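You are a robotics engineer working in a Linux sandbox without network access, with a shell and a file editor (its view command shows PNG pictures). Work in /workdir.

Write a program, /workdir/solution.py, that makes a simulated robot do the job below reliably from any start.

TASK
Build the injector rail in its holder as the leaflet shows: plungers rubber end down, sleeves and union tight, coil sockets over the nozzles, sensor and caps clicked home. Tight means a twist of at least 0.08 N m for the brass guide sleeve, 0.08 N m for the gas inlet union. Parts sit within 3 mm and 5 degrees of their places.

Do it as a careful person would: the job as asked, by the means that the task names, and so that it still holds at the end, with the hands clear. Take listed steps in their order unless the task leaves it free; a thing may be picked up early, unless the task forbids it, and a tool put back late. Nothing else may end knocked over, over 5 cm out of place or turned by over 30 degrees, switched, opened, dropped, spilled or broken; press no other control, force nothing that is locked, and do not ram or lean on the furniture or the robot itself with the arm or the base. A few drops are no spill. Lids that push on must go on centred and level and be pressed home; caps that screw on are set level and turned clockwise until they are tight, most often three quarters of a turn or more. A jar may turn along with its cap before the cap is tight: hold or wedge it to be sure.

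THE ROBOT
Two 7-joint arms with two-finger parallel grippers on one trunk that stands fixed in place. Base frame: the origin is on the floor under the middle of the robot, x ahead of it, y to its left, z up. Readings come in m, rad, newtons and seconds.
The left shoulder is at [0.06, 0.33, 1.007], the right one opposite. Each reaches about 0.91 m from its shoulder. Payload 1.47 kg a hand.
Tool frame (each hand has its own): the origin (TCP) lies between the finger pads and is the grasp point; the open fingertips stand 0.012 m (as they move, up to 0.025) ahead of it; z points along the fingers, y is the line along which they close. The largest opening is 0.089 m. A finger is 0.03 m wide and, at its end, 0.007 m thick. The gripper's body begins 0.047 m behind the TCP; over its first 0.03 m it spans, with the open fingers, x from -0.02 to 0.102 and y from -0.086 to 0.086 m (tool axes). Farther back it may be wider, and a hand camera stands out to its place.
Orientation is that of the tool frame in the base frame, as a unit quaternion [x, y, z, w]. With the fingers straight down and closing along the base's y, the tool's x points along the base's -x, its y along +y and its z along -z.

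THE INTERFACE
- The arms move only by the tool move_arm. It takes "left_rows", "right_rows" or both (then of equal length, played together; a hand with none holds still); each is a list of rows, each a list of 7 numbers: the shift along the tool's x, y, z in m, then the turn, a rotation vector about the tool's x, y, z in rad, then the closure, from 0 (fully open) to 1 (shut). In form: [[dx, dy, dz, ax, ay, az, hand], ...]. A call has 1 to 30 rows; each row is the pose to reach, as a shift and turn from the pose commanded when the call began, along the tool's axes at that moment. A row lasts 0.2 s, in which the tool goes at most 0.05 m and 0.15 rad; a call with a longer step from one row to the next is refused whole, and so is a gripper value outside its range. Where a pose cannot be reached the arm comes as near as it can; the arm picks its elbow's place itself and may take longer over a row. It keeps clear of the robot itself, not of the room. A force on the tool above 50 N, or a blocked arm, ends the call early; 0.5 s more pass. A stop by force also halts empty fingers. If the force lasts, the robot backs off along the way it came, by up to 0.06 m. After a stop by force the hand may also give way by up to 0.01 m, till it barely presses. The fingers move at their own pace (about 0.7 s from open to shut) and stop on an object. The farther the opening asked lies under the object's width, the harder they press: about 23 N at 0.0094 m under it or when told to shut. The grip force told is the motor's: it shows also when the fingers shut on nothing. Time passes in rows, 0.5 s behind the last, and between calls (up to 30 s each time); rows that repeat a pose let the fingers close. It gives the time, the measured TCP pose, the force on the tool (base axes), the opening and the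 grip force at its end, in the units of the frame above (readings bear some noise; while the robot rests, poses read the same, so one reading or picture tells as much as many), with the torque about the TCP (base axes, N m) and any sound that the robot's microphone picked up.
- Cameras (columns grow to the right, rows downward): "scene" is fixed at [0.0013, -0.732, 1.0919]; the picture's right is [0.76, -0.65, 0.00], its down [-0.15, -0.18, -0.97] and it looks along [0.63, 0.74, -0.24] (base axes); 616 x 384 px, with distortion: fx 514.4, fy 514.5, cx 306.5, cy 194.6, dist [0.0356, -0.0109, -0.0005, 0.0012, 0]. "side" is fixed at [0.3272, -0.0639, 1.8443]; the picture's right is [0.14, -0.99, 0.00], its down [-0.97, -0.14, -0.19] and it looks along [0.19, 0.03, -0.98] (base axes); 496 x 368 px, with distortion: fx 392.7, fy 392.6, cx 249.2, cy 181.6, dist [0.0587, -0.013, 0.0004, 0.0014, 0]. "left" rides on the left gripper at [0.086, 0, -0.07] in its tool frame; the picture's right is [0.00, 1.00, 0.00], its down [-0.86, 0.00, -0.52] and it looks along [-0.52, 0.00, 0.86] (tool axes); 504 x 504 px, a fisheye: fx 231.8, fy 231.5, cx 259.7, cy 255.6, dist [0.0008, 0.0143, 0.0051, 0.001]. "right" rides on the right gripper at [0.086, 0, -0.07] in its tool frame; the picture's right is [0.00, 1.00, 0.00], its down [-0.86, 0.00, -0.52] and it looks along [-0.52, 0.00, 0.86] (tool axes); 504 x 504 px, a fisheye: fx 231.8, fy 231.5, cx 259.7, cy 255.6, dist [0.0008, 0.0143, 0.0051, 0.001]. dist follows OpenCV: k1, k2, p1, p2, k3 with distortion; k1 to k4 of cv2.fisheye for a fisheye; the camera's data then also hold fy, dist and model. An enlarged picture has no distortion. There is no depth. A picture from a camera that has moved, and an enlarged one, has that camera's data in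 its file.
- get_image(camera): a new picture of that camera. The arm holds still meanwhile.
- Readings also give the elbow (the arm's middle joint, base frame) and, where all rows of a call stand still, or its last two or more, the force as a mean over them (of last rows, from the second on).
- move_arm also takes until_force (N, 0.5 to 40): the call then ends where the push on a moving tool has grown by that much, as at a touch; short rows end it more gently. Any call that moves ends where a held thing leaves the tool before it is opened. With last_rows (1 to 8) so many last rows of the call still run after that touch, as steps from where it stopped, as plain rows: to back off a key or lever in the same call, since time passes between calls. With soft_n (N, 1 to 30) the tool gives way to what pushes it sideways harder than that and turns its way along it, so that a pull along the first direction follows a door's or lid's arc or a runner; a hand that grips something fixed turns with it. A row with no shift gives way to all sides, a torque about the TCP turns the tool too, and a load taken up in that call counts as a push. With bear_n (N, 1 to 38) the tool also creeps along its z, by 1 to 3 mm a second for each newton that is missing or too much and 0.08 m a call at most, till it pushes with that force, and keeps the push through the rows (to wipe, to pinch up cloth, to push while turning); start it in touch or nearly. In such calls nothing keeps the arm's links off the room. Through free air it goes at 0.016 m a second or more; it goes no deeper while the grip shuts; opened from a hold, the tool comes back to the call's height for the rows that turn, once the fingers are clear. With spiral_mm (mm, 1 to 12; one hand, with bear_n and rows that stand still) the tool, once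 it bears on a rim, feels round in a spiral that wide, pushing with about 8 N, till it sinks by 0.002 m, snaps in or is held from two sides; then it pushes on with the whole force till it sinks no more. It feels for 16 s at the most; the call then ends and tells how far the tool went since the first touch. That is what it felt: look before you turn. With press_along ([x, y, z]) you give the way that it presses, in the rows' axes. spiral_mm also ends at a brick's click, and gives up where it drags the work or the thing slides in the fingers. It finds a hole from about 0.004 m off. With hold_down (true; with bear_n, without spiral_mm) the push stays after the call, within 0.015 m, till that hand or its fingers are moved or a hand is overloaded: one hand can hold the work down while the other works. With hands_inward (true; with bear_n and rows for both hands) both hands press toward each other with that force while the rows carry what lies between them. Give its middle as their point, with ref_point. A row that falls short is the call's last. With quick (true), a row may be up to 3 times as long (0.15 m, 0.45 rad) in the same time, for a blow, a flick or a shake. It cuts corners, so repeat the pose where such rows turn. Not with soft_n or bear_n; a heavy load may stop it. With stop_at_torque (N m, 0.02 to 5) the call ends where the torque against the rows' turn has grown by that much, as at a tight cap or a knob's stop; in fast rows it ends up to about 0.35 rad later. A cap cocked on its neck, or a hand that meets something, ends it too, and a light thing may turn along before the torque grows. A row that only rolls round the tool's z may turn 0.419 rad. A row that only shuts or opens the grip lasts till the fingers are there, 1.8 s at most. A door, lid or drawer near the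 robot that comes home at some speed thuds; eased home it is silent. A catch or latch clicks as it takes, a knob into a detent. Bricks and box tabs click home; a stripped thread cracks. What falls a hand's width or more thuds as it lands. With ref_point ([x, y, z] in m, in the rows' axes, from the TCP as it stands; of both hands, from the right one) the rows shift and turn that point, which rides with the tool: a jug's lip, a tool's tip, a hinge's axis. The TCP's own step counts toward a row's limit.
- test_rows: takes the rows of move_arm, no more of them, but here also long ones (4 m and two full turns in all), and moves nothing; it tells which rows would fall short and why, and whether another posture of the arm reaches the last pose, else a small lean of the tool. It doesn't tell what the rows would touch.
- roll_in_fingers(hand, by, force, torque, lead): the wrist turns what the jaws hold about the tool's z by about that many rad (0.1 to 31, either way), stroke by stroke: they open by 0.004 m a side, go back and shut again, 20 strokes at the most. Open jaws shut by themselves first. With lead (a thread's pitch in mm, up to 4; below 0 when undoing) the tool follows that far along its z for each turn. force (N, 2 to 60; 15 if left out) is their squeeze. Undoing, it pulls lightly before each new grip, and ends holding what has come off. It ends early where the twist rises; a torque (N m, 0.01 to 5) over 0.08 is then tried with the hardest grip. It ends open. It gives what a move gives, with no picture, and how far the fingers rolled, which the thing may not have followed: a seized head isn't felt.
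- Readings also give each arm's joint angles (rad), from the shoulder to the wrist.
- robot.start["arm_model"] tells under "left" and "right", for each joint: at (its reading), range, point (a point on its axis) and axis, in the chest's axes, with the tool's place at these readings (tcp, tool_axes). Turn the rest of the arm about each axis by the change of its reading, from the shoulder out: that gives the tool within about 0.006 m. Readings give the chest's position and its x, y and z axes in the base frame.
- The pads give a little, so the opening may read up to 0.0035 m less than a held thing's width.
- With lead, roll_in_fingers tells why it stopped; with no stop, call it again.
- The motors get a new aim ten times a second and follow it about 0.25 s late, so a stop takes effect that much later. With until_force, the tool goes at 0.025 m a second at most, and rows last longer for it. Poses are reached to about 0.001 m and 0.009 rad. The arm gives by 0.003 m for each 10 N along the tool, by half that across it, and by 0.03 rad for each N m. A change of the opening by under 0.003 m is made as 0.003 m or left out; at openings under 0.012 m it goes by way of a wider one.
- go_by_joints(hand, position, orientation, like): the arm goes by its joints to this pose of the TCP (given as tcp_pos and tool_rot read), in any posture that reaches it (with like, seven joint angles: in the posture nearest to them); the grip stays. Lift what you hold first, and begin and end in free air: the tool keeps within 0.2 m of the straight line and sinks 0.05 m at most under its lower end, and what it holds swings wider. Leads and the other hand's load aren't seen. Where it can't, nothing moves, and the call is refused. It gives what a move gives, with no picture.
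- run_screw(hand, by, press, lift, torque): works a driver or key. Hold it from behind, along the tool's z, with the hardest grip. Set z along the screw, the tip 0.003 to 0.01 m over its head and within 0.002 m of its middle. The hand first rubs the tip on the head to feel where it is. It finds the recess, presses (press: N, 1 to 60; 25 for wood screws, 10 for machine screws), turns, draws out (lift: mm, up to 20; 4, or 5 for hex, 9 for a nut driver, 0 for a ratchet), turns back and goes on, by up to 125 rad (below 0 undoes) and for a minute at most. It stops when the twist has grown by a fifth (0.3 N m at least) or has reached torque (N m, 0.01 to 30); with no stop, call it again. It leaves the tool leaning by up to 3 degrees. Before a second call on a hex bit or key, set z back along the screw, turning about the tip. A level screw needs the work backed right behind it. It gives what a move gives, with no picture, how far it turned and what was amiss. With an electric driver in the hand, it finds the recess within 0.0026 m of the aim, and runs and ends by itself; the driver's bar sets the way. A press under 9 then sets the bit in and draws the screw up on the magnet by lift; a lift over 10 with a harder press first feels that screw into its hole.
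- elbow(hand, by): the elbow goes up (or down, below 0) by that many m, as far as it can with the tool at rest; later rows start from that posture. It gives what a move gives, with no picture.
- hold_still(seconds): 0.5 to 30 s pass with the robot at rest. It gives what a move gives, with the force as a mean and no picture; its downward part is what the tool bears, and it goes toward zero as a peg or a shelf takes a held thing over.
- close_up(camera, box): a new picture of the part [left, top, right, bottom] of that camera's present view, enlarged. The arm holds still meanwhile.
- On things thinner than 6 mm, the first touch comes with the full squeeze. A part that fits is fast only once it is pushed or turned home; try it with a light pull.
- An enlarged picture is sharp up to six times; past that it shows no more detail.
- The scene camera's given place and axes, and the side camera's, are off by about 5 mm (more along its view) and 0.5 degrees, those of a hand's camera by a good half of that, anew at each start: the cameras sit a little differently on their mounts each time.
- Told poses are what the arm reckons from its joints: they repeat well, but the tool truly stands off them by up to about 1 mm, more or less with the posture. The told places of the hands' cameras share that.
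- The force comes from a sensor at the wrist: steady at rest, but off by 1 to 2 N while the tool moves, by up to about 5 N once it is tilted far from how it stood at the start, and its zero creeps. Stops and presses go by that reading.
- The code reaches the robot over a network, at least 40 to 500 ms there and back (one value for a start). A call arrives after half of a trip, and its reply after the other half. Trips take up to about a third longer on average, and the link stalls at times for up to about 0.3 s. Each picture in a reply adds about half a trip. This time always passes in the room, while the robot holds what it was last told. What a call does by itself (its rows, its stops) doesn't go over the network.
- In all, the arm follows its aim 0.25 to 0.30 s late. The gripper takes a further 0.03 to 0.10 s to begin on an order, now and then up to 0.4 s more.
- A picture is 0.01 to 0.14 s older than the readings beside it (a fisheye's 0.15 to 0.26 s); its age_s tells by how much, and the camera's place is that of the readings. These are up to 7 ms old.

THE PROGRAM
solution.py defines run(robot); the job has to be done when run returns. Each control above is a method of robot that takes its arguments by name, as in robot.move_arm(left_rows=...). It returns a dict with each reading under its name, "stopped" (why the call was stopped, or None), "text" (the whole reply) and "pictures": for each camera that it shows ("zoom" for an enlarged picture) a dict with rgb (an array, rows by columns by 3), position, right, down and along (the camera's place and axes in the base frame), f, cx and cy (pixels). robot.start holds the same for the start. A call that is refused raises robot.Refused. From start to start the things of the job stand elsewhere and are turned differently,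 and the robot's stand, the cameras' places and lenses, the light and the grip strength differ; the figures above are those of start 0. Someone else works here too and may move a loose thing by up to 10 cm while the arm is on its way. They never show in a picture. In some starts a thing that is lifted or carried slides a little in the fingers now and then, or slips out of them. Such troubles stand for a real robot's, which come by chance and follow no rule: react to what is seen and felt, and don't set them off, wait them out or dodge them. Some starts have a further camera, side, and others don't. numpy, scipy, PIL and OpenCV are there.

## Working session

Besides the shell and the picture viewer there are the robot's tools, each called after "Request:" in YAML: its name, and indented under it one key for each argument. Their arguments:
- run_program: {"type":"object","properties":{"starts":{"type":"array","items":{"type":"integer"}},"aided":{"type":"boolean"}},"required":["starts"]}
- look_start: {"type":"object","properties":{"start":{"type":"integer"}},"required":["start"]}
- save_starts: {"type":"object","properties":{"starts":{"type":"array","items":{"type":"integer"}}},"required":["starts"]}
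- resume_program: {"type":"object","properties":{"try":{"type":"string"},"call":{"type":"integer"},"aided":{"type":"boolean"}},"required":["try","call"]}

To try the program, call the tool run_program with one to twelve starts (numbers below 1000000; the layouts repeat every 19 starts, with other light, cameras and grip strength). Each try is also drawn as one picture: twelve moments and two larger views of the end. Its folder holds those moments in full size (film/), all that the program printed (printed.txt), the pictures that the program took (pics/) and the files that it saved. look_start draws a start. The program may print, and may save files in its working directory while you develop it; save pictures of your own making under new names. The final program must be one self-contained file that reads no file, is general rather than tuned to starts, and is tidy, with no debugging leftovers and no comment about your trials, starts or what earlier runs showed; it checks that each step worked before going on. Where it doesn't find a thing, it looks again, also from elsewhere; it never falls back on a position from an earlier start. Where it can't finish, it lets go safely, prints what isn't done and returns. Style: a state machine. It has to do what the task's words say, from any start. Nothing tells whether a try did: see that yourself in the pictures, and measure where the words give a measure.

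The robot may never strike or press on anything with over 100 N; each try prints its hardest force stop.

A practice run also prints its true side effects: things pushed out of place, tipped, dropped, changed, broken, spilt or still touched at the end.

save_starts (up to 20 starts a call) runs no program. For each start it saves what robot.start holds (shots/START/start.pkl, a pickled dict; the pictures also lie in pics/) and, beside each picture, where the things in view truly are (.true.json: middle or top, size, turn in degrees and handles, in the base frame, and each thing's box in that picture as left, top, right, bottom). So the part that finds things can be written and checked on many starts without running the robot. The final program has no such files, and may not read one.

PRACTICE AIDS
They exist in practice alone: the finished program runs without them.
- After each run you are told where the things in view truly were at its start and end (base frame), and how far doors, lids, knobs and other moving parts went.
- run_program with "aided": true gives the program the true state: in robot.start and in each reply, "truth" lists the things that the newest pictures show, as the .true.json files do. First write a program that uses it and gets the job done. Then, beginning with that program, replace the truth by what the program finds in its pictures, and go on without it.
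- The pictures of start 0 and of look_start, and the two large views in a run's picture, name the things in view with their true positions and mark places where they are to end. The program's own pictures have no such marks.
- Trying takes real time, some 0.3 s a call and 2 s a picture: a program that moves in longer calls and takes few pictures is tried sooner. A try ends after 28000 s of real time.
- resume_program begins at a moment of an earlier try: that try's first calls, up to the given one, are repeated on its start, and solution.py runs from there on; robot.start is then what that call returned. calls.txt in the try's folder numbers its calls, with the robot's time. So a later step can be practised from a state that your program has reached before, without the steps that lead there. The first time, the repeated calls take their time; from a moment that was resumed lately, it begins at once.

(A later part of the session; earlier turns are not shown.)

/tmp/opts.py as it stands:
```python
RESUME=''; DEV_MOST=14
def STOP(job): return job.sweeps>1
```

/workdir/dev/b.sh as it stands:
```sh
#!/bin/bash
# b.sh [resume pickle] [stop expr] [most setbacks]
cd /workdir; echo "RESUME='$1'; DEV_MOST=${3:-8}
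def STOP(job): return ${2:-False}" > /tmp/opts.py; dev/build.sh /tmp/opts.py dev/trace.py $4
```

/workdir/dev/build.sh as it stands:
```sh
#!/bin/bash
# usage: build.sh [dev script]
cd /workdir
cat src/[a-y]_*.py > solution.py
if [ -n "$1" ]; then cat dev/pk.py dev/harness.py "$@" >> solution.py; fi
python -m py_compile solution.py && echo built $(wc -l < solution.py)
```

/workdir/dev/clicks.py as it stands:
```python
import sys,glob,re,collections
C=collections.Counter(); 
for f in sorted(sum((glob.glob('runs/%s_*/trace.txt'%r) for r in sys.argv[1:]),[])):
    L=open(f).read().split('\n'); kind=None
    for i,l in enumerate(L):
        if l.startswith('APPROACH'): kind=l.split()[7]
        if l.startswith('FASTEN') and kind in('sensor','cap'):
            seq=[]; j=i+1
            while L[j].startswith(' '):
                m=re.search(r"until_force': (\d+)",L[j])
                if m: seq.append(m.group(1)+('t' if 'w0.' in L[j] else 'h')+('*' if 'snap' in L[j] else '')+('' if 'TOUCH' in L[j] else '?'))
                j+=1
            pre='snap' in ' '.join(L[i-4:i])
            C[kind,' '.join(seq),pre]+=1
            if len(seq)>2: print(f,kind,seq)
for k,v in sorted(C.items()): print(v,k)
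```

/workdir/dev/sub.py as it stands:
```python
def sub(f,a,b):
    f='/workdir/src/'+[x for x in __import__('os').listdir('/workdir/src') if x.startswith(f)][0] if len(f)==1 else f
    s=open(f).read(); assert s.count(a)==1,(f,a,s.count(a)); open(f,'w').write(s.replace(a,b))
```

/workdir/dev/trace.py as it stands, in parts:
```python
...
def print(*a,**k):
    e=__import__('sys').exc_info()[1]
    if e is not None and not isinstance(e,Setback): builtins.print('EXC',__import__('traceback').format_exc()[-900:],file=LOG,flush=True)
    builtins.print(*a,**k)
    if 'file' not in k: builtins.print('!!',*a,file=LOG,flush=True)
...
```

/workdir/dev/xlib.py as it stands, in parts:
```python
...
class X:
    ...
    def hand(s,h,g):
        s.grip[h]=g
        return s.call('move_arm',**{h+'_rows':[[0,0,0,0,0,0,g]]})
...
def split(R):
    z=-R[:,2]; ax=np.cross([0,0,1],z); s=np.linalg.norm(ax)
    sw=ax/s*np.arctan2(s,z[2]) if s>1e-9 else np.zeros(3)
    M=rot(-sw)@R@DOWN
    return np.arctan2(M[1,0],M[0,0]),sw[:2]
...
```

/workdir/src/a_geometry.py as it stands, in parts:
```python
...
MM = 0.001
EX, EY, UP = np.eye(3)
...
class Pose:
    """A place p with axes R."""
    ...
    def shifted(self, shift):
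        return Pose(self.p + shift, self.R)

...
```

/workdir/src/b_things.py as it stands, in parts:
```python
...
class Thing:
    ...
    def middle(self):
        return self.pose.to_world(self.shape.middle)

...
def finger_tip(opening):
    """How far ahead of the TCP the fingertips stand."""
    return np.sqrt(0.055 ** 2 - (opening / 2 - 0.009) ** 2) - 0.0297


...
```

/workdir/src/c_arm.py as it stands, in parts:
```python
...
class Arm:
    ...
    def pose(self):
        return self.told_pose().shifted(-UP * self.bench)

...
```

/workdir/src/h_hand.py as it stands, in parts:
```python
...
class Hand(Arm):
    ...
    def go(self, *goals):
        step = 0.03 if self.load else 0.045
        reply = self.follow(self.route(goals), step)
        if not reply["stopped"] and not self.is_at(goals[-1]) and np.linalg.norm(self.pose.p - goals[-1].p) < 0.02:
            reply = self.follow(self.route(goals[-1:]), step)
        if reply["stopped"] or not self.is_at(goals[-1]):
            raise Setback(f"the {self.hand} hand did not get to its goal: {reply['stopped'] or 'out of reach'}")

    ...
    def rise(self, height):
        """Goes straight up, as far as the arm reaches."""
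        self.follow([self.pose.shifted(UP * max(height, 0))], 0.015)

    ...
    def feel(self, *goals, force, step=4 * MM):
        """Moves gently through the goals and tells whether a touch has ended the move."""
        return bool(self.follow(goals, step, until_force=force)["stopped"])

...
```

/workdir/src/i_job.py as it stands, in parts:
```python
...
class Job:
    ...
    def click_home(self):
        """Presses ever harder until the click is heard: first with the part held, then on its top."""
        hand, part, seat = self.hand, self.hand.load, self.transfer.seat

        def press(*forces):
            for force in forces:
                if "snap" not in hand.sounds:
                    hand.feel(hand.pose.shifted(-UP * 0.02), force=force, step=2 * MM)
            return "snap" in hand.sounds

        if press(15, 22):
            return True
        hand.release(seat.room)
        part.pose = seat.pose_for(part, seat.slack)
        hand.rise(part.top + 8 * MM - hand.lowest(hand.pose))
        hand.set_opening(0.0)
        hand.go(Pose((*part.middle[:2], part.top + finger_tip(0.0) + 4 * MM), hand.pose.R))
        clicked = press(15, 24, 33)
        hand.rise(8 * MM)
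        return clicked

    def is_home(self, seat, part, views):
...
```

```bash
cd /workdir && sed -i "s/if l.startswith('APPROACH'): kind=l.split()\[7\]/if l.startswith('APPROACH') and len(l.split())>7: kind=l.split()[7]/" dev/clicks.py && python dev/clicks.py 036 032 031 030 028 024 023; grep -n "^34[0-9] \|^36[0-9] " runs/036_start76/calls.log | cut -c1-520 | head -24
```

```text
runs/024_start7/trace.txt sensor ['15h', '22h', '15t', '24t*']
runs/028_start16/trace.txt sensor ['15h', '22h', '15t*']
runs/030_start23/trace.txt sensor ['15h', '22h', '15t*']
runs/031_start48/trace.txt sensor ['15h', '22h', '15t*']
runs/031_start56/trace.txt sensor ['15h', '22h', '15t*']
runs/032_start61/trace.txt sensor ['15h', '22h', '15t*']
runs/032_start65/trace.txt sensor ['15h', '22h', '15t', '24t*']
runs/036_start76/trace.txt sensor ['15h', '22h', '15t', '24t', '33t?']
runs/036_start76/trace.txt sensor ['15h', '22h', '15t*']
runs/036_start80/trace.txt sensor ['15h', '22h', '15t*']
136 ('cap', '', True)
4 ('cap', '15h 22h*', False)
51 ('cap', '15h*', False)
1 ('sensor', '15h 22h 15t 24t 33t?', False)
2 ('sensor', '15h 22h 15t 24t*', False)
7 ('sensor', '15h 22h 15t*', False)
43 ('sensor', '15h 22h*', False)
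2 ('sensor', '15h*', False)
228:340 move_arm {'left_rows': 13, 'until_force': 15} | time: 798.9 ; left_tcp_pos: [0.685, 0.1545, 0.8095] ; left_tool_rot: [0.867, 0.498, 0.0, 0.0] ; left_wrist_force: [-0.2, -0.3, 0.6] ; left_wrist_torque: [0.08, 0.03, 0.01] ; left_width: 0.02 ; left_finger_force: 28.0 ; left_joint angles: [0.374, 0.787, -0.141, 1.363, 0.117, 1.0, 1.253] ; left_elbow: [0.2899, 0.2481, 1.1771] ; right_tcp_pos: [0.2997, -0.5199, 1.06] ; right_tool_rot: [0.605, 0.796, -0.001, 0.0] ; right_wrist_force: [-0.2, -0.4, -0.1] ; right_wri
229:341 move_arm {'left_rows': 13, 'until_force': 22} | time: 801.2 ; left_tcp_pos: [0.685, 0.1544, 0.8094] ; left_tool_rot: [0.867, 0.498, 0.0, 0.0] ; left_wrist_force: [-0.6, -0.1, 1.3] ; left_wrist_torque: [0.08, 0.02, 0.01] ; left_width: 0.02 ; left_finger_force: 28.1 ; left_joint angles: [0.374, 0.787, -0.141, 1.363, 0.119, 0.998, 1.253] ; left_elbow: [0.2899, 0.2481, 1.1771] ; right_tcp_pos: [0.2996, -0.5199, 1.06] ; right_tool_rot: [0.605, 0.796, -0.001, 0.0] ; right_wrist_force: [-0.2, -0.1, 0.0] ; right_wr
230:342 move_arm {'left_rows': 1} | time: 802.2 ; left_tcp_pos: [0.6848, 0.1544, 0.8082] ; left_tool_rot: [0.867, 0.498, 0.0, 0.0] ; left_wrist_force: [0.1, -0.4, -0.5] ; left_mean force: [-0.01, -0.39, -0.14] ; left_wrist_torque: [0.07, 0.01, 0.01] ; left_width: 0.0264 ; left_finger_force: 0.0 ; left_joint angles: [0.374, 0.789, -0.141, 1.363, 0.119, 0.997, 1.251] ; left_elbow: [0.2901, 0.2479, 1.1759] ; right_tcp_pos: [0.2997, -0.5199, 1.06] ; right_tool_rot: [0.605, 0.796, -0.001, 0.0] ; right_wrist_force: [-0.1
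231:343 move_arm {'left_rows': 5} | time: 803.9 ; left_tcp_pos: [0.6845, 0.1545, 0.8396] ; left_tool_rot: [0.867, 0.498, 0.0, 0.0] ; left_wrist_force: [0.0, -0.3, -0.6] ; left_mean force: [-0.07, -0.34, -0.44] ; left_wrist_torque: [0.05, 0.0, 0.0] ; left_width: 0.0264 ; left_finger_force: 0.1 ; left_joint angles: [0.375, 0.747, -0.145, 1.342, 0.112, 1.059, 1.257] ; left_elbow: [0.283, 0.25, 1.1871] ; right_tcp_pos: [0.2997, -0.5199, 1.06] ; right_tool_rot: [0.605, 0.796, -0.001, 0.0] ; right_wrist_force: [0.0, -0.2
232:344 move_arm {'left_rows': 1} | time: 805.3 ; left_tcp_pos: [0.6845, 0.1545, 0.8395] ; left_tool_rot: [0.867, 0.498, 0.0, 0.0] ; left_wrist_force: [-0.1, -0.4, -0.6] ; left_mean force: [-0.06, -0.41, -0.56] ; left_wrist_torque: [0.07, -0.02, 0.0] ; left_width: 0.0 ; left_finger_force: 23.1 ; left_joint angles: [0.375, 0.747, -0.145, 1.342, 0.112, 1.059, 1.257] ; left_elbow: [0.2839, 0.2499, 1.187] ; right_tcp_pos: [0.2997, -0.5199, 1.06] ; right_tool_rot: [0.605, 0.796, -0.001, 0.0] ; right_wrist_force: [-0.1, 
233:345 move_arm {'left_rows': 3} | time: 806.5 ; left_tcp_pos: [0.6852, 0.1553, 0.8342] ; left_tool_rot: [0.867, 0.498, 0.0, 0.0] ; left_wrist_force: [0.4, -0.6, -0.6] ; left_mean force: [0.4, -0.53, -0.52] ; left_wrist_torque: [0.09, 0.06, 0.01] ; left_width: 0.0 ; left_finger_force: 22.5 ; left_joint angles: [0.374, 0.754, -0.145, 1.346, 0.113, 1.051, 1.253] ; left_elbow: [0.2849, 0.2499, 1.1851] ; right_tcp_pos: [0.2997, -0.5199, 1.06] ; right_tool_rot: [0.605, 0.796, -0.001, 0.0] ; right_wrist_force: [-0.1, -0
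234:346 move_arm {'left_rows': 13, 'until_force': 15} | time: 809.5 ; left_tcp_pos: [0.6873, 0.1549, 0.828] ; left_tool_rot: [0.867, 0.498, 0.002, 0.003] ; left_wrist_force: [-0.2, -0.2, 1.8] ; left_wrist_torque: [0.06, 0.05, 0.01] ; left_width: 0.0 ; left_finger_force: 22.3 ; left_joint angles: [0.374, 0.764, -0.143, 1.349, 0.115, 1.028, 1.253] ; left_elbow: [0.2869, 0.2492, 1.1818] ; right_tcp_pos: [0.2996, -0.5199, 1.06] ; right_tool_rot: [0.605, 0.796, -0.001, 0.0] ; right_wrist_force: [-0.1, -0.2, -0.2] ; righ
235:347 move_arm {'left_rows': 13, 'until_force': 24} | time: 812.5 ; left_tcp_pos: [0.6894, 0.1542, 0.8281] ; left_tool_rot: [0.867, 0.498, 0.006, 0.007] ; left_wrist_force: [-1.9, 0.5, 2.9] ; left_wrist_torque: [0.07, 0.09, 0.01] ; left_width: 0.0 ; left_finger_force: 22.3 ; left_joint angles: [0.372, 0.764, -0.143, 1.351, 0.117, 1.016, 1.25] ; left_elbow: [0.287, 0.2499, 1.182] ; right_tcp_pos: [0.2995, -0.5199, 1.06] ; right_tool_rot: [0.605, 0.796, -0.001, 0.0] ; right_wrist_force: [-0.1, -0.1, -0.1] ; right_w
236:348 move_arm {'left_rows': 13, 'until_force': 33} | time: 815.7 ; left_tcp_pos: [0.6932, 0.1526, 0.8269] ; left_tool_rot: [0.867, 0.498, 0.01, 0.012] ; left_wrist_force: [-10.0, 2.6, 26.7] ; left_mean force: [-9.96, 2.56, 26.49] ; left_wrist_torque: [0.05, 0.34, 0.0] ; left_width: 0.0 ; left_finger_force: 22.9 ; left_joint angles: [0.37, 0.773, -0.141, 1.346, 0.12, 1.0, 1.25] ; left_elbow: [0.2881, 0.249, 1.1801] ; right_tcp_pos: [0.299, -0.5202, 1.0601] ; right_tool_rot: [0.605, 0.796, -0.001, 0.0] ; right_wri
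237:349 move_arm {'left_rows': 3} | time: 816.9 ; left_tcp_pos: [0.6928, 0.1527, 0.827] ; left_tool_rot: [0.868, 0.497, 0.01, 0.012] ; left_wrist_force: [-2.8, -0.2, 15.3] ; left_mean force: [-2.82, -0.14, 15.6] ; left_wrist_torque: [0.02, 0.17, 0.02] ; left_width: 0.0 ; left_finger_force: 22.6 ; left_joint angles: [0.372, 0.77, -0.141, 1.349, 0.12, 1.0, 1.248] ; left_elbow: [0.2872, 0.249, 1.181] ; right_tcp_pos: [0.2994, -0.5202, 1.06] ; right_tool_rot: [0.605, 0.796, -0.001, 0.0] ; right_wrist_force: [-0.1, -0.1
245:360 move_arm {'left_rows': 4, 'until_force': 5} | time: 831.2 ; left_tcp_pos: [0.685, 0.1546, 0.8088] ; left_tool_rot: [0.866, 0.501, 0.002, -0.001] ; left_wrist_force: [-0.3, 0.0, 2.3] ; left_mean force: [-0.4, 0.07, 2.3] ; left_wrist_torque: [0.04, 0.05, 0.01] ; left_width: 0.02 ; left_finger_force: 28.4 ; left_joint angles: [0.377, 0.789, -0.143, 1.365, 0.115, 0.997, 1.262] ; left_elbow: [0.29, 0.247, 1.177] ; right_tcp_pos: [0.2999, -0.5202, 1.0601] ; right_tool_rot: [0.605, 0.796, -0.001, 0.0] ; right_wris
246:362 move_arm {'left_rows': 13, 'until_force': 15} | time: 833.1 ; left_tcp_pos: [0.6851, 0.1546, 0.8089] ; left_tool_rot: [0.866, 0.501, 0.001, -0.002] ; left_wrist_force: [-0.1, -0.3, 0.1] ; left_wrist_torque: [0.08, 0.03, 0.01] ; left_width: 0.02 ; left_finger_force: 28.0 ; left_joint angles: [0.377, 0.791, -0.145, 1.361, 0.115, 1.0, 1.262] ; left_elbow: [0.2901, 0.247, 1.1759] ; right_tcp_pos: [0.3, -0.5202, 1.06] ; right_tool_rot: [0.605, 0.796, -0.001, 0.0] ; right_wrist_force: [0.0, 0.0, -0.1] ; right_wri
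247:363 move_arm {'left_rows': 13, 'until_force': 22} | time: 835.5 ; left_tcp_pos: [0.6851, 0.1545, 0.8088] ; left_tool_rot: [0.866, 0.501, 0.001, -0.002] ; left_wrist_force: [-0.7, 0.2, 1.5] ; left_wrist_torque: [0.05, 0.03, 0.01] ; left_width: 0.02 ; left_finger_force: 28.4 ; left_joint angles: [0.377, 0.791, -0.145, 1.361, 0.117, 1.0, 1.262] ; left_elbow: [0.2901, 0.247, 1.1759] ; right_tcp_pos: [0.3, -0.5202, 1.0601] ; right_tool_rot: [0.605, 0.796, -0.001, 0.0] ; right_wrist_force: [0.0, -0.1, -0.2] ; right_w
248:364 move_arm {'left_rows': 1} | time: 836.5 ; left_tcp_pos: [0.6846, 0.1547, 0.808] ; left_tool_rot: [0.866, 0.501, 0.001, -0.002] ; left_wrist_force: [0.1, 0.0, -0.5] ; left_mean force: [-0.14, -0.03, -0.02] ; left_wrist_torque: [0.01, 0.01, 0.01] ; left_width: 0.0264 ; left_finger_force: 0.0 ; left_joint angles: [0.377, 0.791, -0.145, 1.363, 0.117, 0.997, 1.262] ; left_elbow: [0.2901, 0.247, 1.1759] ; right_tcp_pos: [0.3, -0.5202, 1.0601] ; right_tool_rot: [0.605, 0.796, -0.001, 0.0] ; right_wrist_force: [0.0
249:365 move_arm {'left_rows': 5} | time: 838.1 ; left_tcp_pos: [0.6846, 0.1547, 0.8394] ; left_tool_rot: [0.866, 0.501, 0.002, -0.002] ; left_wrist_force: [0.1, -0.1, -0.5] ; left_mean force: [-0.05, -0.1, -0.48] ; left_wrist_torque: [0.03, 0.01, 0.01] ; left_width: 0.0264 ; left_finger_force: 0.0 ; left_joint angles: [0.379, 0.747, -0.148, 1.344, 0.11, 1.059, 1.265] ; left_elbow: [0.2829, 0.2489, 1.187] ; right_tcp_pos: [0.3, -0.5202, 1.0601] ; right_tool_rot: [0.605, 0.796, -0.001, 0.0] ; right_wrist_force: [0.0
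250:366 move_arm {'left_rows': 1} | time: 839.2 ; left_tcp_pos: [0.6846, 0.1547, 0.8393] ; left_tool_rot: [0.866, 0.501, 0.001, -0.002] ; left_wrist_force: [0.1, -0.1, -0.4] ; left_mean force: [0.13, -0.13, -0.5] ; left_wrist_torque: [0.02, 0.02, 0.01] ; left_width: 0.0 ; left_finger_force: 22.6 ; left_joint angles: [0.379, 0.747, -0.148, 1.344, 0.11, 1.059, 1.265] ; left_elbow: [0.2829, 0.2489, 1.187] ; right_tcp_pos: [0.3, -0.5202, 1.0601] ; right_tool_rot: [0.605, 0.796, -0.001, 0.0] ; right_wrist_force: [0.1, 0
251:367 move_arm {'left_rows': 3} | time: 840.4 ; left_tcp_pos: [0.6845, 0.1546, 0.8343] ; left_tool_rot: [0.866, 0.501, 0.001, -0.002] ; left_wrist_force: [0.2, -0.3, -0.5] ; left_mean force: [0.18, -0.2, -0.63] ; left_wrist_torque: [0.06, 0.03, 0.01] ; left_width: 0.0 ; left_finger_force: 23.0 ; left_joint angles: [0.379, 0.754, -0.148, 1.346, 0.112, 1.051, 1.264] ; left_elbow: [0.284, 0.2491, 1.1851] ; right_tcp_pos: [0.3, -0.5202, 1.0601] ; right_tool_rot: [0.605, 0.796, -0.001, 0.0] ; right_wrist_force: [0.1, 
252:368 move_arm {'left_rows': 13, 'until_force': 15} | time: 843.4 ; left_tcp_pos: [0.6874, 0.154, 0.8271] ; left_tool_rot: [0.866, 0.501, 0.004, 0.001] ; left_wrist_force: [-0.1, 0.0, -0.6] ; left_wrist_torque: [0.01, -0.01, 0.0] ; left_width: 0.0 ; left_finger_force: 23.1 ; left_joint angles: [0.377, 0.766, -0.147, 1.349, 0.113, 1.028, 1.262] ; left_elbow: [0.2868, 0.2481, 1.1821] ; right_tcp_pos: [0.3, -0.5202, 1.0601] ; right_tool_rot: [0.605, 0.796, -0.001, 0.0] ; right_wrist_force: [0.1, 0.1, 0.1] ; right_wr
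253:369 move_arm {'left_rows': 3} | time: 844.6 ; left_tcp_pos: [0.687, 0.1542, 0.8349] ; left_tool_rot: [0.866, 0.501, 0.005, 0.001] ; left_wrist_force: [0.3, 0.0, -0.8] ; left_mean force: [0.29, -0.06, -0.76] ; left_wrist_torque: [0.01, 0.03, 0.0] ; left_width: 0.0 ; left_finger_force: 22.9 ; left_joint angles: [0.379, 0.754, -0.148, 1.346, 0.112, 1.042, 1.264] ; left_elbow: [0.2851, 0.2491, 1.185] ; right_tcp_pos: [0.3, -0.5202, 1.0601] ; right_tool_rot: [0.605, 0.796, -0.001, 0.0] ; right_wrist_force: [0.3, 0.2
```

```bash
cd /workdir && cat > /tmp/ed.py <<'EOF'
exec(open('dev/sub.py').read())
sub('i', """        def press(*forces):
            for force in forces:
                if "snap" not in hand.sounds:
                    hand.feel(hand.pose.shifted(-UP * 0.02), force=force, step=2 * MM)
            return "snap" in hand.sounds

        if press(15, 22):
            return True
""", """        def clicks_at(force):
            hand.feel(hand.pose.shifted(-UP * 0.02), force=force, step=2 * MM)
            return "snap" in hand.sounds

        if "snap" in hand.sounds or any(clicks_at(force) for force in (15, 22, 28)):
            return True
""")
sub('i', """        hand.go(Pose((*part.middle[:2], part.top + finger_tip(0.0) + 4 * MM), hand.pose.R))
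        clicked = press(15, 24, 33)
        hand.rise(8 * MM)
        return clicked
""", """        over = Pose((*part.middle[:2], part.top + finger_tip(0.0) + 4 * MM), hand.pose.R)
        for force in (18, 25, 32):
            hand.go(over)
            if clicks_at(force):
                break
        hand.rise(8 * MM)
        return "snap" in hand.sounds
""")
EOF
python /tmp/ed.py; dev/b.sh /workdir/runs/036_start76/ck337.pkl "job.scene.seats[9].part is not None"; grep -n -A22 "^APPROACH.*-> sensor" runs/036_start80/trace.txt | grep -E "INSERT|move_arm" | cut -c1-150
```

```text
built 2334
317-INSERT call 478 t 1062 real 661
318-     479 move_arm {'until_force': 5} TOUCH w20.2 [-0.1  1.   1.5] [-0.56 -0.33  8.21] [-0.13  0.33 -0.  ]
320-     481 move_arm {'bear_n': 8, 'spiral_mm': 3.5} the left tool went since the first touch: [-0.0011, 0.0003, -0.0074] stopped in row 3 (left hand
323-     483 move_arm {'until_force': 15} TOUCH w20.2 [0.  0.7 1.7] [-0.28 -0.49  0.64] [-0.13  0.32 -0.  ]
324-     484 move_arm {'until_force': 22} TOUCH w20.2 [-1.1  0.7  2.3] [-0.59 -0.09  0.53] [0.02 0.38 0.  ]
325-     485 move_arm {}  w27.7 [-0.5  0.2  0.9] 
326-     486 move_arm {}  w27.7 [-0.5  0.5  1. ] 
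327-     487 move_arm {}  w0.0 [-0.3  0.4  1. ] 
328-     488 move_arm {}  w0.0 [-0.4  0.6  1.2] 
329-     489 move_arm {'until_force': 15} heard: snap TOUCH w0.0 [-0.7  0.4  0.5] 
330-     490 move_arm {}  w0.0 [-0.8  0.3  0.8] 
```

Request:
resume_program:
  try: "036_start76"
  call: 337

```text
start 76: the program ran to its end; ended at 807 s after 8 calls; force stops 0; side effects: none; picture: runs/037_start76/film.png
truly, at the start (base frame, m): injector rail middle [0.556, -0.151, 0.755], turned 10.0 degrees; injector plunger middle [0.583, 0.321, 0.758], turned 164.0 degrees; injector coil middle [0.654, 0.348, 0.755], turned 4.0 degrees; injector plunger middle [0.753, 0.324, 0.768], turned -93.0 degrees; injector coil middle [0.539, 0.23, 0.755], turned 92.0 degrees; injector plunger middle [0.751, 0.288, 0.768], turned -93.0 degrees; injector coil middle [0.744, -0.369, 0.755], turned -18.0 degrees; injector plunger middle [0.653, 0.231, 0.758], turned 112.0 degrees; injector coil middle [0.49, -0.288, 0.755], turned 179.0 degrees; brass guide sleeve middle [0.742, -0.242, 0.75], turned 157.0 degrees; coil retaining cap middle [0.456, 0.183, 0.746], turned -43.0 degrees; brass guide sleeve middle [0.532, -0.231, 0.75], turned -177.0 degrees; coil retaining cap middle [0.611, 0.035, 0.746], turned -103.0 degrees; brass guide sleeve middle [0.646, -0.354, 0.75], turned 20.0 degrees; coil retaining cap middle [0.534, 0.089, 0.746], turned 132.0 degrees; brass guide sleeve middle [0.815, -0.146, 0.75], turned 180.0 degrees
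truly, at the end (base frame, m): injector rail middle [0.676, 0.05, 0.763], turned -90.0 degrees; injector plunger middle [0.685, -0.013, 0.78], turned 158.0 degrees; injector coil middle [0.654, 0.348, 0.755], turned 4.0 degrees; injector plunger middle [0.685, 0.029, 0.78], turned -100.0 degrees; injector coil middle [0.539, 0.23, 0.755], turned 92.0 degrees; injector plunger middle [0.685, 0.071, 0.78], turned -93.0 degrees; injector coil middle [0.744, -0.369, 0.755], turned -18.0 degrees; injector plunger middle [0.686, 0.113, 0.78], turned 113.0 degrees; injector coil middle [0.49, -0.288, 0.755], turned 179.0 degrees; brass guide sleeve middle [0.685, 0.113, 0.799], turned -46.0 degrees; coil retaining cap middle [0.456, 0.183, 0.746], turned -43.0 degrees; brass guide sleeve middle [0.685, 0.071, 0.799], turned 60.0 degrees; coil retaining cap middle [0.611, 0.035, 0.746], turned -103.0 degrees; brass guide sleeve middle [0.685, 0.029, 0.799], turned 106.0 degrees; coil retaining cap middle [0.534, 0.089, 0.746], turned 132.0 degrees; brass guide sleeve middle [0.685, -0.013, 0.799], turned -60.0 degrees
dev stop
real 7 s, cpu 1 s
```

```bash
cd /workdir && cut -c1-200 runs/037_start76/trace.txt; for s in 032_start65 032_start61 031_start48 030_start23; do grep -n -A22 "^APPROACH.*-> sensor" runs/$s/trace.txt | grep -E "INSERT|FASTEN|until_force" | cut -c1-150; echo; done
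```

```text
INSERT call 337 t 795 real 0
     338 move_arm {'until_force': 5}  w20.0 [-1.7  0.3  3.6] [-0.4   0.17  0.91] [0.21 0.17 0.  ]
    measure sensor load share 0.78 n 1 first 0.78 d [-0.05  0.35  0.02] [ 0.04 -0.29 -0.  ]
FASTEN call 339 t 797 real 2
     340 move_arm {'until_force': 15} TOUCH w20.0 [-0.4 -0.1  0.9] [-0.53 -0.14  0.99] [0.41 0.49 0.  ]
     341 move_arm {'until_force': 22} TOUCH w20.0 [-0.2 -0.3  0.2] [-0.53 -0.14  0.99] [0.41 0.49 0.  ]
     342 move_arm {'until_force': 28} heard: snap TOUCH w20.0 [-0.6 -0.2  0.4] [-0.54  0.09 -0.61] [0.41 0.49 0.  ]
     343 move_arm {}  w26.4 [-0.1 -0.4 -0.2] 
     344 move_arm {}  w26.4 [ 0.3 -0.6 -0.6] 
VERIFY call 344 t 807 real 6
    work share 0.87 [ 0.52 -0.17  0.06] [ 0.    0.01 -0.04]
    measure sensor  share 0.78 n 1 first 0.78 d [-0.42  0.04  0.37] [-0.03  0.33 -0.18]
!! dev stop
!! real 7 s, cpu 1 s
290-INSERT call 431 t 994 real 690
291-     432 move_arm {'until_force': 5} TOUCH w19.6 [-0.5  1.1  0.8] [-0.55  0.52  1.19] [0.08 0.12 0.  ]
293-FASTEN call 433 t 997 real 692
294-     434 move_arm {'until_force': 15} TOUCH w19.6 [-0.8  0.8  0.9] [-0.69  0.85  1.4 ] [ 0.17 -0.03 -0.  ]
295-     435 move_arm {'until_force': 22} TOUCH w19.6 [-0.9  1.3  1.1] [-0.61  0.92  1.3 ] [ 0.17 -0.03 -0.  ]
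300-     440 move_arm {'until_force': 15} TOUCH w0.0 [-0.3  0.5  1.8] 
301-     441 move_arm {'until_force': 24} heard: snap TOUCH w0.0 [-1.4  1.4  2.1] 

294-INSERT call 430 t 1037 real 717
295-     431 move_arm {'until_force': 5} TOUCH w20.0 [-0.6  0.5  0.3] [-0.7  -0.05  8.17] [ 0.25  0.08 -0.  ]
299-FASTEN call 434 t 1043 real 721
300-     435 move_arm {'until_force': 15} TOUCH w20.0 [-0.6  0.3  0.9] [-0.24 -0.01  1.18] [0.03 0.95 0.  ]
301-     436 move_arm {'until_force': 22} TOUCH w20.0 [-1.3  0.6  2.1] [-0.35  0.31  1.08] [ 0.18  1.01 -0.  ]
306-     441 move_arm {'until_force': 15} heard: snap TOUCH w0.0 [0.  0.2 0.4] 

311-     527 move_arm {'until_force': 4} TOUCH w19.5 [-2.2  0.8  2.6] 
323-INSERT call 545 t 1381 real 806
324-     546 move_arm {'until_force': 5} TOUCH w19.5 [-0.3  0.   0.9] [ 0.11 -0.58  7.45] [-0.21 -0.48  0.  ]
328-FASTEN call 549 t 1388 real 811
329-     550 move_arm {'until_force': 15} TOUCH w19.5 [0.1 0.  1.4] [-0.42 -0.95  0.98] [-0.19 -0.1   0.  ]
330-     551 move_arm {'until_force': 22} TOUCH w19.5 [0.1 0.1 1.4] [-0.42 -0.95  0.98] [-0.19 -0.1   0.  ]
335-     556 move_arm {'until_force': 15} heard: snap TOUCH w0.0 [ 0.  -0.2  1. ] 

300-INSERT call 450 t 999 real 746
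301-     451 move_arm {'until_force': 5}  w19.9 [-2.2  2.1  2.6] [-0.83 -0.12  1.03] [0.04 0.33 0.  ]
303-FASTEN call 452 t 1001 real 748
304-     453 move_arm {'until_force': 15} TOUCH w19.9 [-2.   1.3  1. ] [-0.9   0.29  1.03] [ 0.19  0.34 -0.  ]
305-     454 move_arm {'until_force': 22} TOUCH w19.9 [-1.9  1.7  2.4] [-0.92  0.36  1.03] [0.09 0.39 0.  ]
310-     459 move_arm {'until_force': 15} heard: snap TOUCH w0.0 [-1.1  0.8 -0.7] 
```

```bash
cd /workdir && dev/b.sh /workdir/runs/036_start80/ck478.pkl "job.scene.seats[9].part is not None"; ls runs/036_start80/*verify_plunger* | head -8
```

```text
built 2334
runs/036_start80/0122_verify_plunger_18.jpg
runs/036_start80/0155_verify_plunger_29.jpg
runs/036_start80/0218_verify_plunger_45.jpg
runs/036_start80/0277_verify_plunger_61.jpg
```

Request:
resume_program:
  try: "036_start80"
  call: 478

```text
start 80: the program ran to its end; ended at 1075 s after 9 calls; force stops 0; side effects: none; picture: runs/038_start80/film.png
truly, at the start (base frame, m): injector rail middle [0.478, -0.075, 0.755], turned -46.0 degrees; injector plunger middle [0.597, 0.237, 0.768], turned -71.0 degrees; injector coil middle [0.726, 0.317, 0.755], turned -56.0 degrees; injector plunger middle [0.609, 0.203, 0.768], turned -71.0 degrees; injector coil middle [0.631, 0.014, 0.755], turned 73.0 degrees; injector plunger middle [0.621, 0.169, 0.768], turned -71.0 degrees; injector coil middle [0.767, -0.346, 0.755], turned 152.0 degrees; injector plunger middle [0.704, 0.09, 0.766], turned 13.0 degrees; injector coil middle [0.604, -0.375, 0.755], turned -88.0 degrees; brass guide sleeve middle [0.686, -0.28, 0.75], turned -145.0 degrees; coil retaining cap middle [0.669, 0.363, 0.746], turned -73.0 degrees; brass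 guide sleeve middle [0.766, -0.414, 0.75], turned 1.0 degrees; coil retaining cap middle [0.552, 0.081, 0.746], turned -1.0 degrees; brass guide sleeve middle [0.534, -0.24, 0.75], turned -106.0 degrees; coil retaining cap middle [0.766, -0.051, 0.746], turned 153.0 degrees; brass guide sleeve middle [0.544, -0.324, 0.75], turned -84.0 degrees
truly, at the end (base frame, m): injector rail middle [0.675, -0.05, 0.763], turned -90.0 degrees; injector plunger middle [0.685, -0.03, 0.78], turned -61.0 degrees; injector coil middle [0.726, 0.317, 0.755], turned -56.0 degrees; injector plunger middle [0.685, -0.071, 0.78], turned -63.0 degrees; injector coil middle [0.545, -0.002, 0.755], turned 73.0 degrees; injector plunger middle [0.685, -0.113, 0.78], turned -72.0 degrees; injector coil middle [0.767, -0.346, 0.755], turned 152.0 degrees; injector plunger middle [0.685, 0.012, 0.78], turned 12.0 degrees; injector coil middle [0.604, -0.375, 0.755], turned -88.0 degrees; brass guide sleeve middle [0.685, 0.013, 0.799], turned 69.0 degrees; coil retaining cap middle [0.669, 0.363, 0.746], turned -73.0 degrees; brass guide sleeve middle [0.685, -0.029, 0.799], turned 120.0 degrees; coil retaining cap middle [0.552, 0.081, 0.746], turned -1.0 degrees; brass guide sleeve middle [0.685, -0.113, 0.799], turned 105.0 degrees; coil retaining cap middle [0.766, -0.051, 0.746], turned 153.0 degrees; brass guide sleeve middle [0.685, -0.071, 0.799], turned 92.0 degrees
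dev stop
real 9 s, cpu 1 s
```

```bash
cd /workdir && cut -c1-160 runs/038_start80/trace.txt; cat > /tmp/m.py <<'EOF'
import glob,cv2,numpy as np
rows=[]
fs=[]
for s in range(69,81):
    f=sorted(glob.glob('runs/036_start%d/*verify_plunger*'%s)); fs+=f[:4]+[f[0]]*(4-len(f[:4]))
ims=[cv2.resize(cv2.imread(f),(180,180),interpolation=cv2.INTER_AREA) for f in fs]
M=np.vstack([np.hstack(ims[i*8:i*8+8]) for i in range(6)])
cv2.imwrite('pics/t.png',M); print(len(fs))
EOF
python /tmp/m.py
```

```text
INSERT call 478 t 1062 real 0
     479 move_arm {'until_force': 5} TOUCH w20.2 [0.4 1.2 0. ] [-0.48 -0.45  7.41] [ 0.1  -0.02 -0.  ]
    measure sensor load share 0.84 n 1 first 0.84 d [-0.13 -0.09 -0.09] [-0.1  -0.16 -0.  ]
     481 move_arm {'bear_n': 8, 'spiral_mm': 3.5} the left tool went since the first touch: [-0.0011, 0.0007, -0.0074] stopped in row 3 (left hand): it sank and
    measure sensor load share 0.83 n 1 first 0.83 d [ 0.4  -0.1   0.11] [-0.01 -1.31 -0.01]
FASTEN call 482 t 1068 real 4
     483 move_arm {'until_force': 15} TOUCH w20.2 [-0.4  0.8  2. ] [-0.16 -0.3   0.69] [0.63 1.28 0.  ]
     484 move_arm {'until_force': 22} heard: snap TOUCH w20.2 [ 0.9  0.1 -0.3] [-0.92 -0.05 -0.61] [0.63 1.28 0.  ]
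     485 move_arm {}  w27.7 [-0.3  0.4  1. ] 
     486 move_arm {}  w27.7 [-0.4 -0.3  1. ] 
VERIFY call 486 t 1075 real 8
    work share 0.87 [-0.15 -0.61 -0.  ] [-0.    0.    0.02]
    measure sensor  share 0.81 n 1 first 0.81 d [-0.28  0.82  0.18] [-0.1  -0.37 -0.67]
!! dev stop
!! real 9 s, cpu 1 s
48
```

View /workdir/pics/t.png

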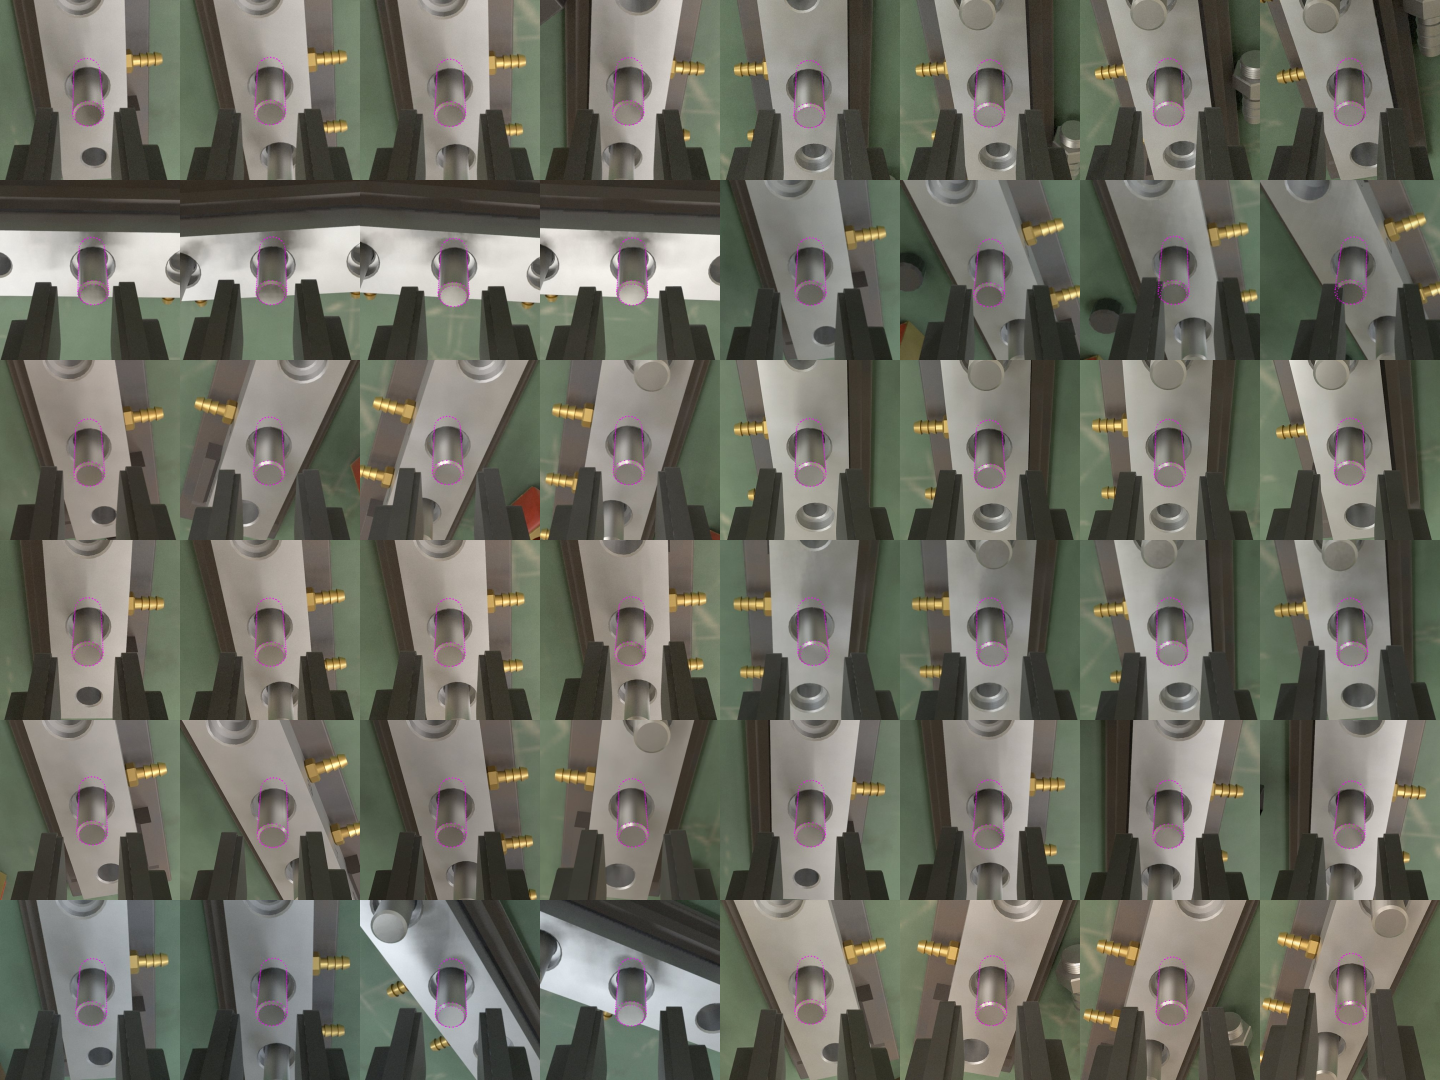

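View /workdir/runs/036_start79/film.png

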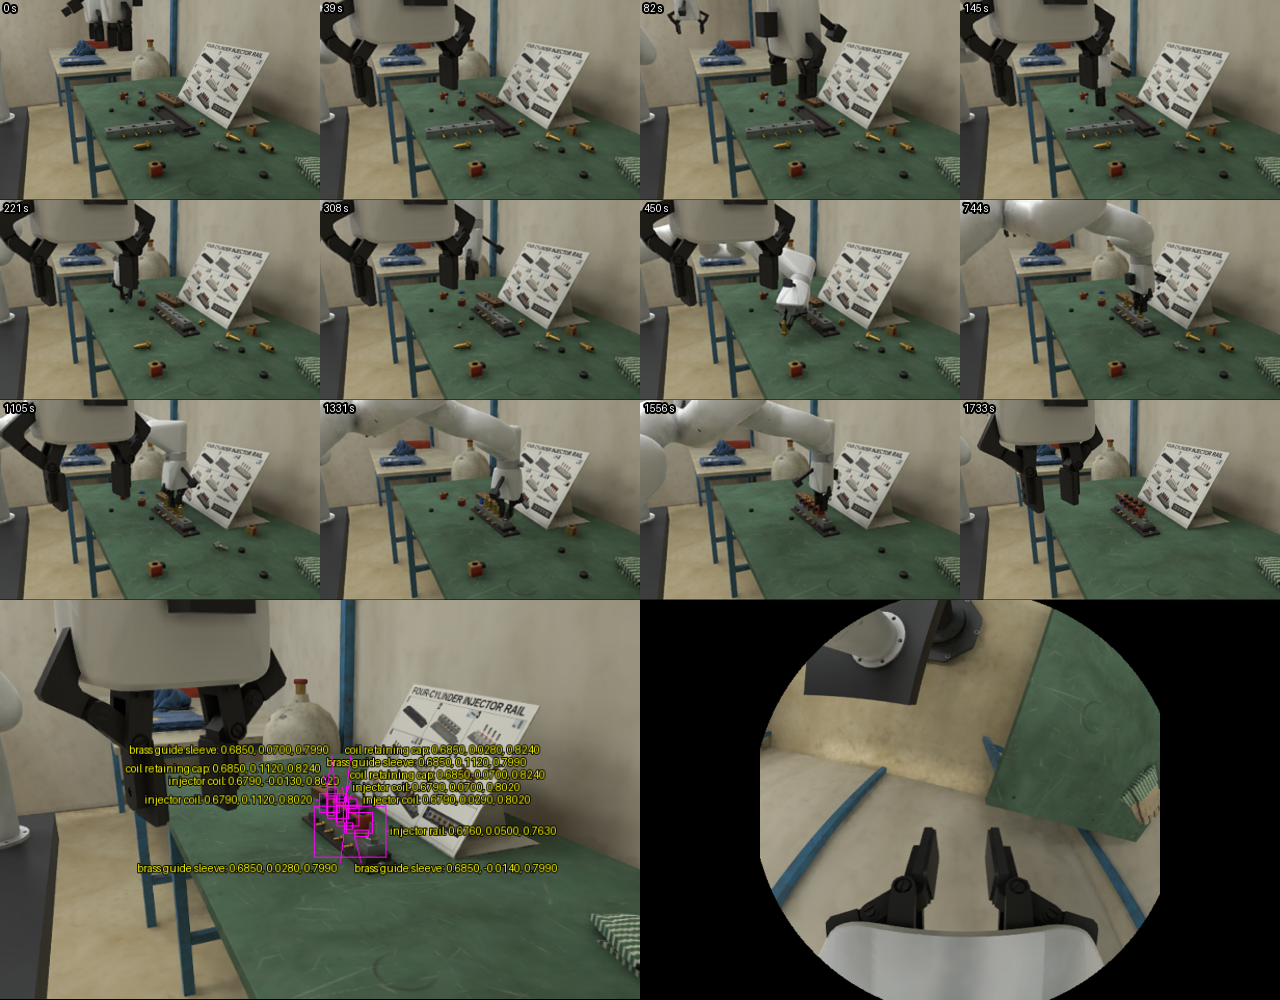

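```bash
cd /workdir && ls pics | head -60; ls data | head; ls runs/002*/pics runs/003*/pics 2>/dev/null | head -40
```

```text
side_a.png
side_b.png
t.png
caps.pkl
plungers.pkl
s0
s1
s10
s11
s12
s13
s14
s15
runs/002_start0/pics:
000_left.json
000_left.png
000_right.json
000_right.png
000_scene.json
000_scene.png
000_side.json
000_side.png
001_zoom.json
001_zoom.png
002_zoom.json
002_zoom.png
003_zoom.json
003_zoom.png
004_zoom.json
004_zoom.png
005_zoom.json
005_zoom.png
006_zoom.json
006_zoom.png

runs/003_start0/pics:
000_left.json
000_left.png
000_right.json
000_right.png
000_scene.json
000_scene.png
000_side.json
000_side.png
001_zoom.json
001_zoom.png
002_zoom.json
002_zoom.png
003_zoom.json
003_zoom.png
004_zoom.json
004_zoom.png
005_zoom.json
```

```bash
cd /workdir && ls -d runs/00[0-4]*; cat > /tmp/m.py <<'EOF'
import glob,cv2,numpy as np
fs=sorted(glob.glob('runs/002_start0/pics/*zoom.png'))[:24]
ims=[cv2.resize(cv2.imread(f),(240,200),interpolation=cv2.INTER_AREA) for f in fs]
for i,m in enumerate(ims): cv2.putText(m,fs[i].split('/')[-1][:3],(2,14),0,0.5,(0,255,255))
ims+=[ims[0]*0]*(-len(ims)%6)
cv2.imwrite('pics/t.png',np.vstack([np.hstack(ims[i:i+6]) for i in range(0,len(ims),6)])); print(len(fs))
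EOF
python /tmp/m.py
```

```text
runs/002_start0
runs/003_start0
runs/004_start13
6
```

View /workdir/pics/t.png

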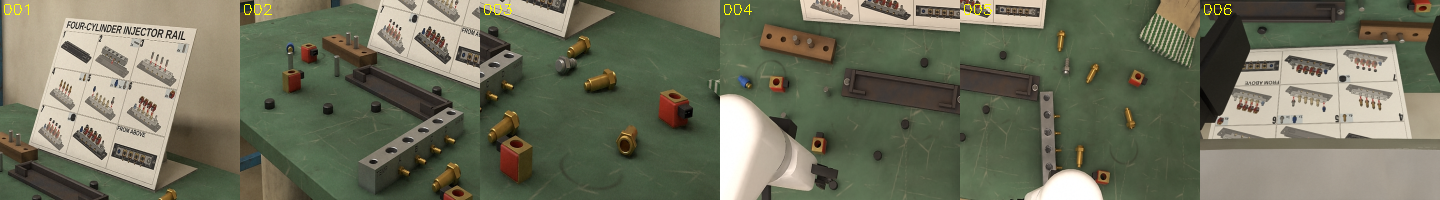

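```bash
cd /workdir && ls runs/003_start0/pics/*zoom.png | wc -l; cat > /tmp/m.py <<'EOF'
import glob,cv2,numpy as np
fs=sorted(glob.glob('runs/003_start0/pics/*zoom.png'))[:12]
ims=[cv2.resize(cv2.imread(f),(400,400),interpolation=cv2.INTER_AREA) for f in fs]
for i,m in enumerate(ims): cv2.putText(m,fs[i].split('/')[-1][:3],(2,14),0,0.5,(0,255,255))
ims+=[ims[0]*0]*(-len(ims)%4)
cv2.imwrite('pics/t.png',np.vstack([np.hstack(ims[i:i+4]) for i in range(0,len(ims),4)])); print(len(fs))
EOF
python /tmp/m.py
```

```text
9
9
```

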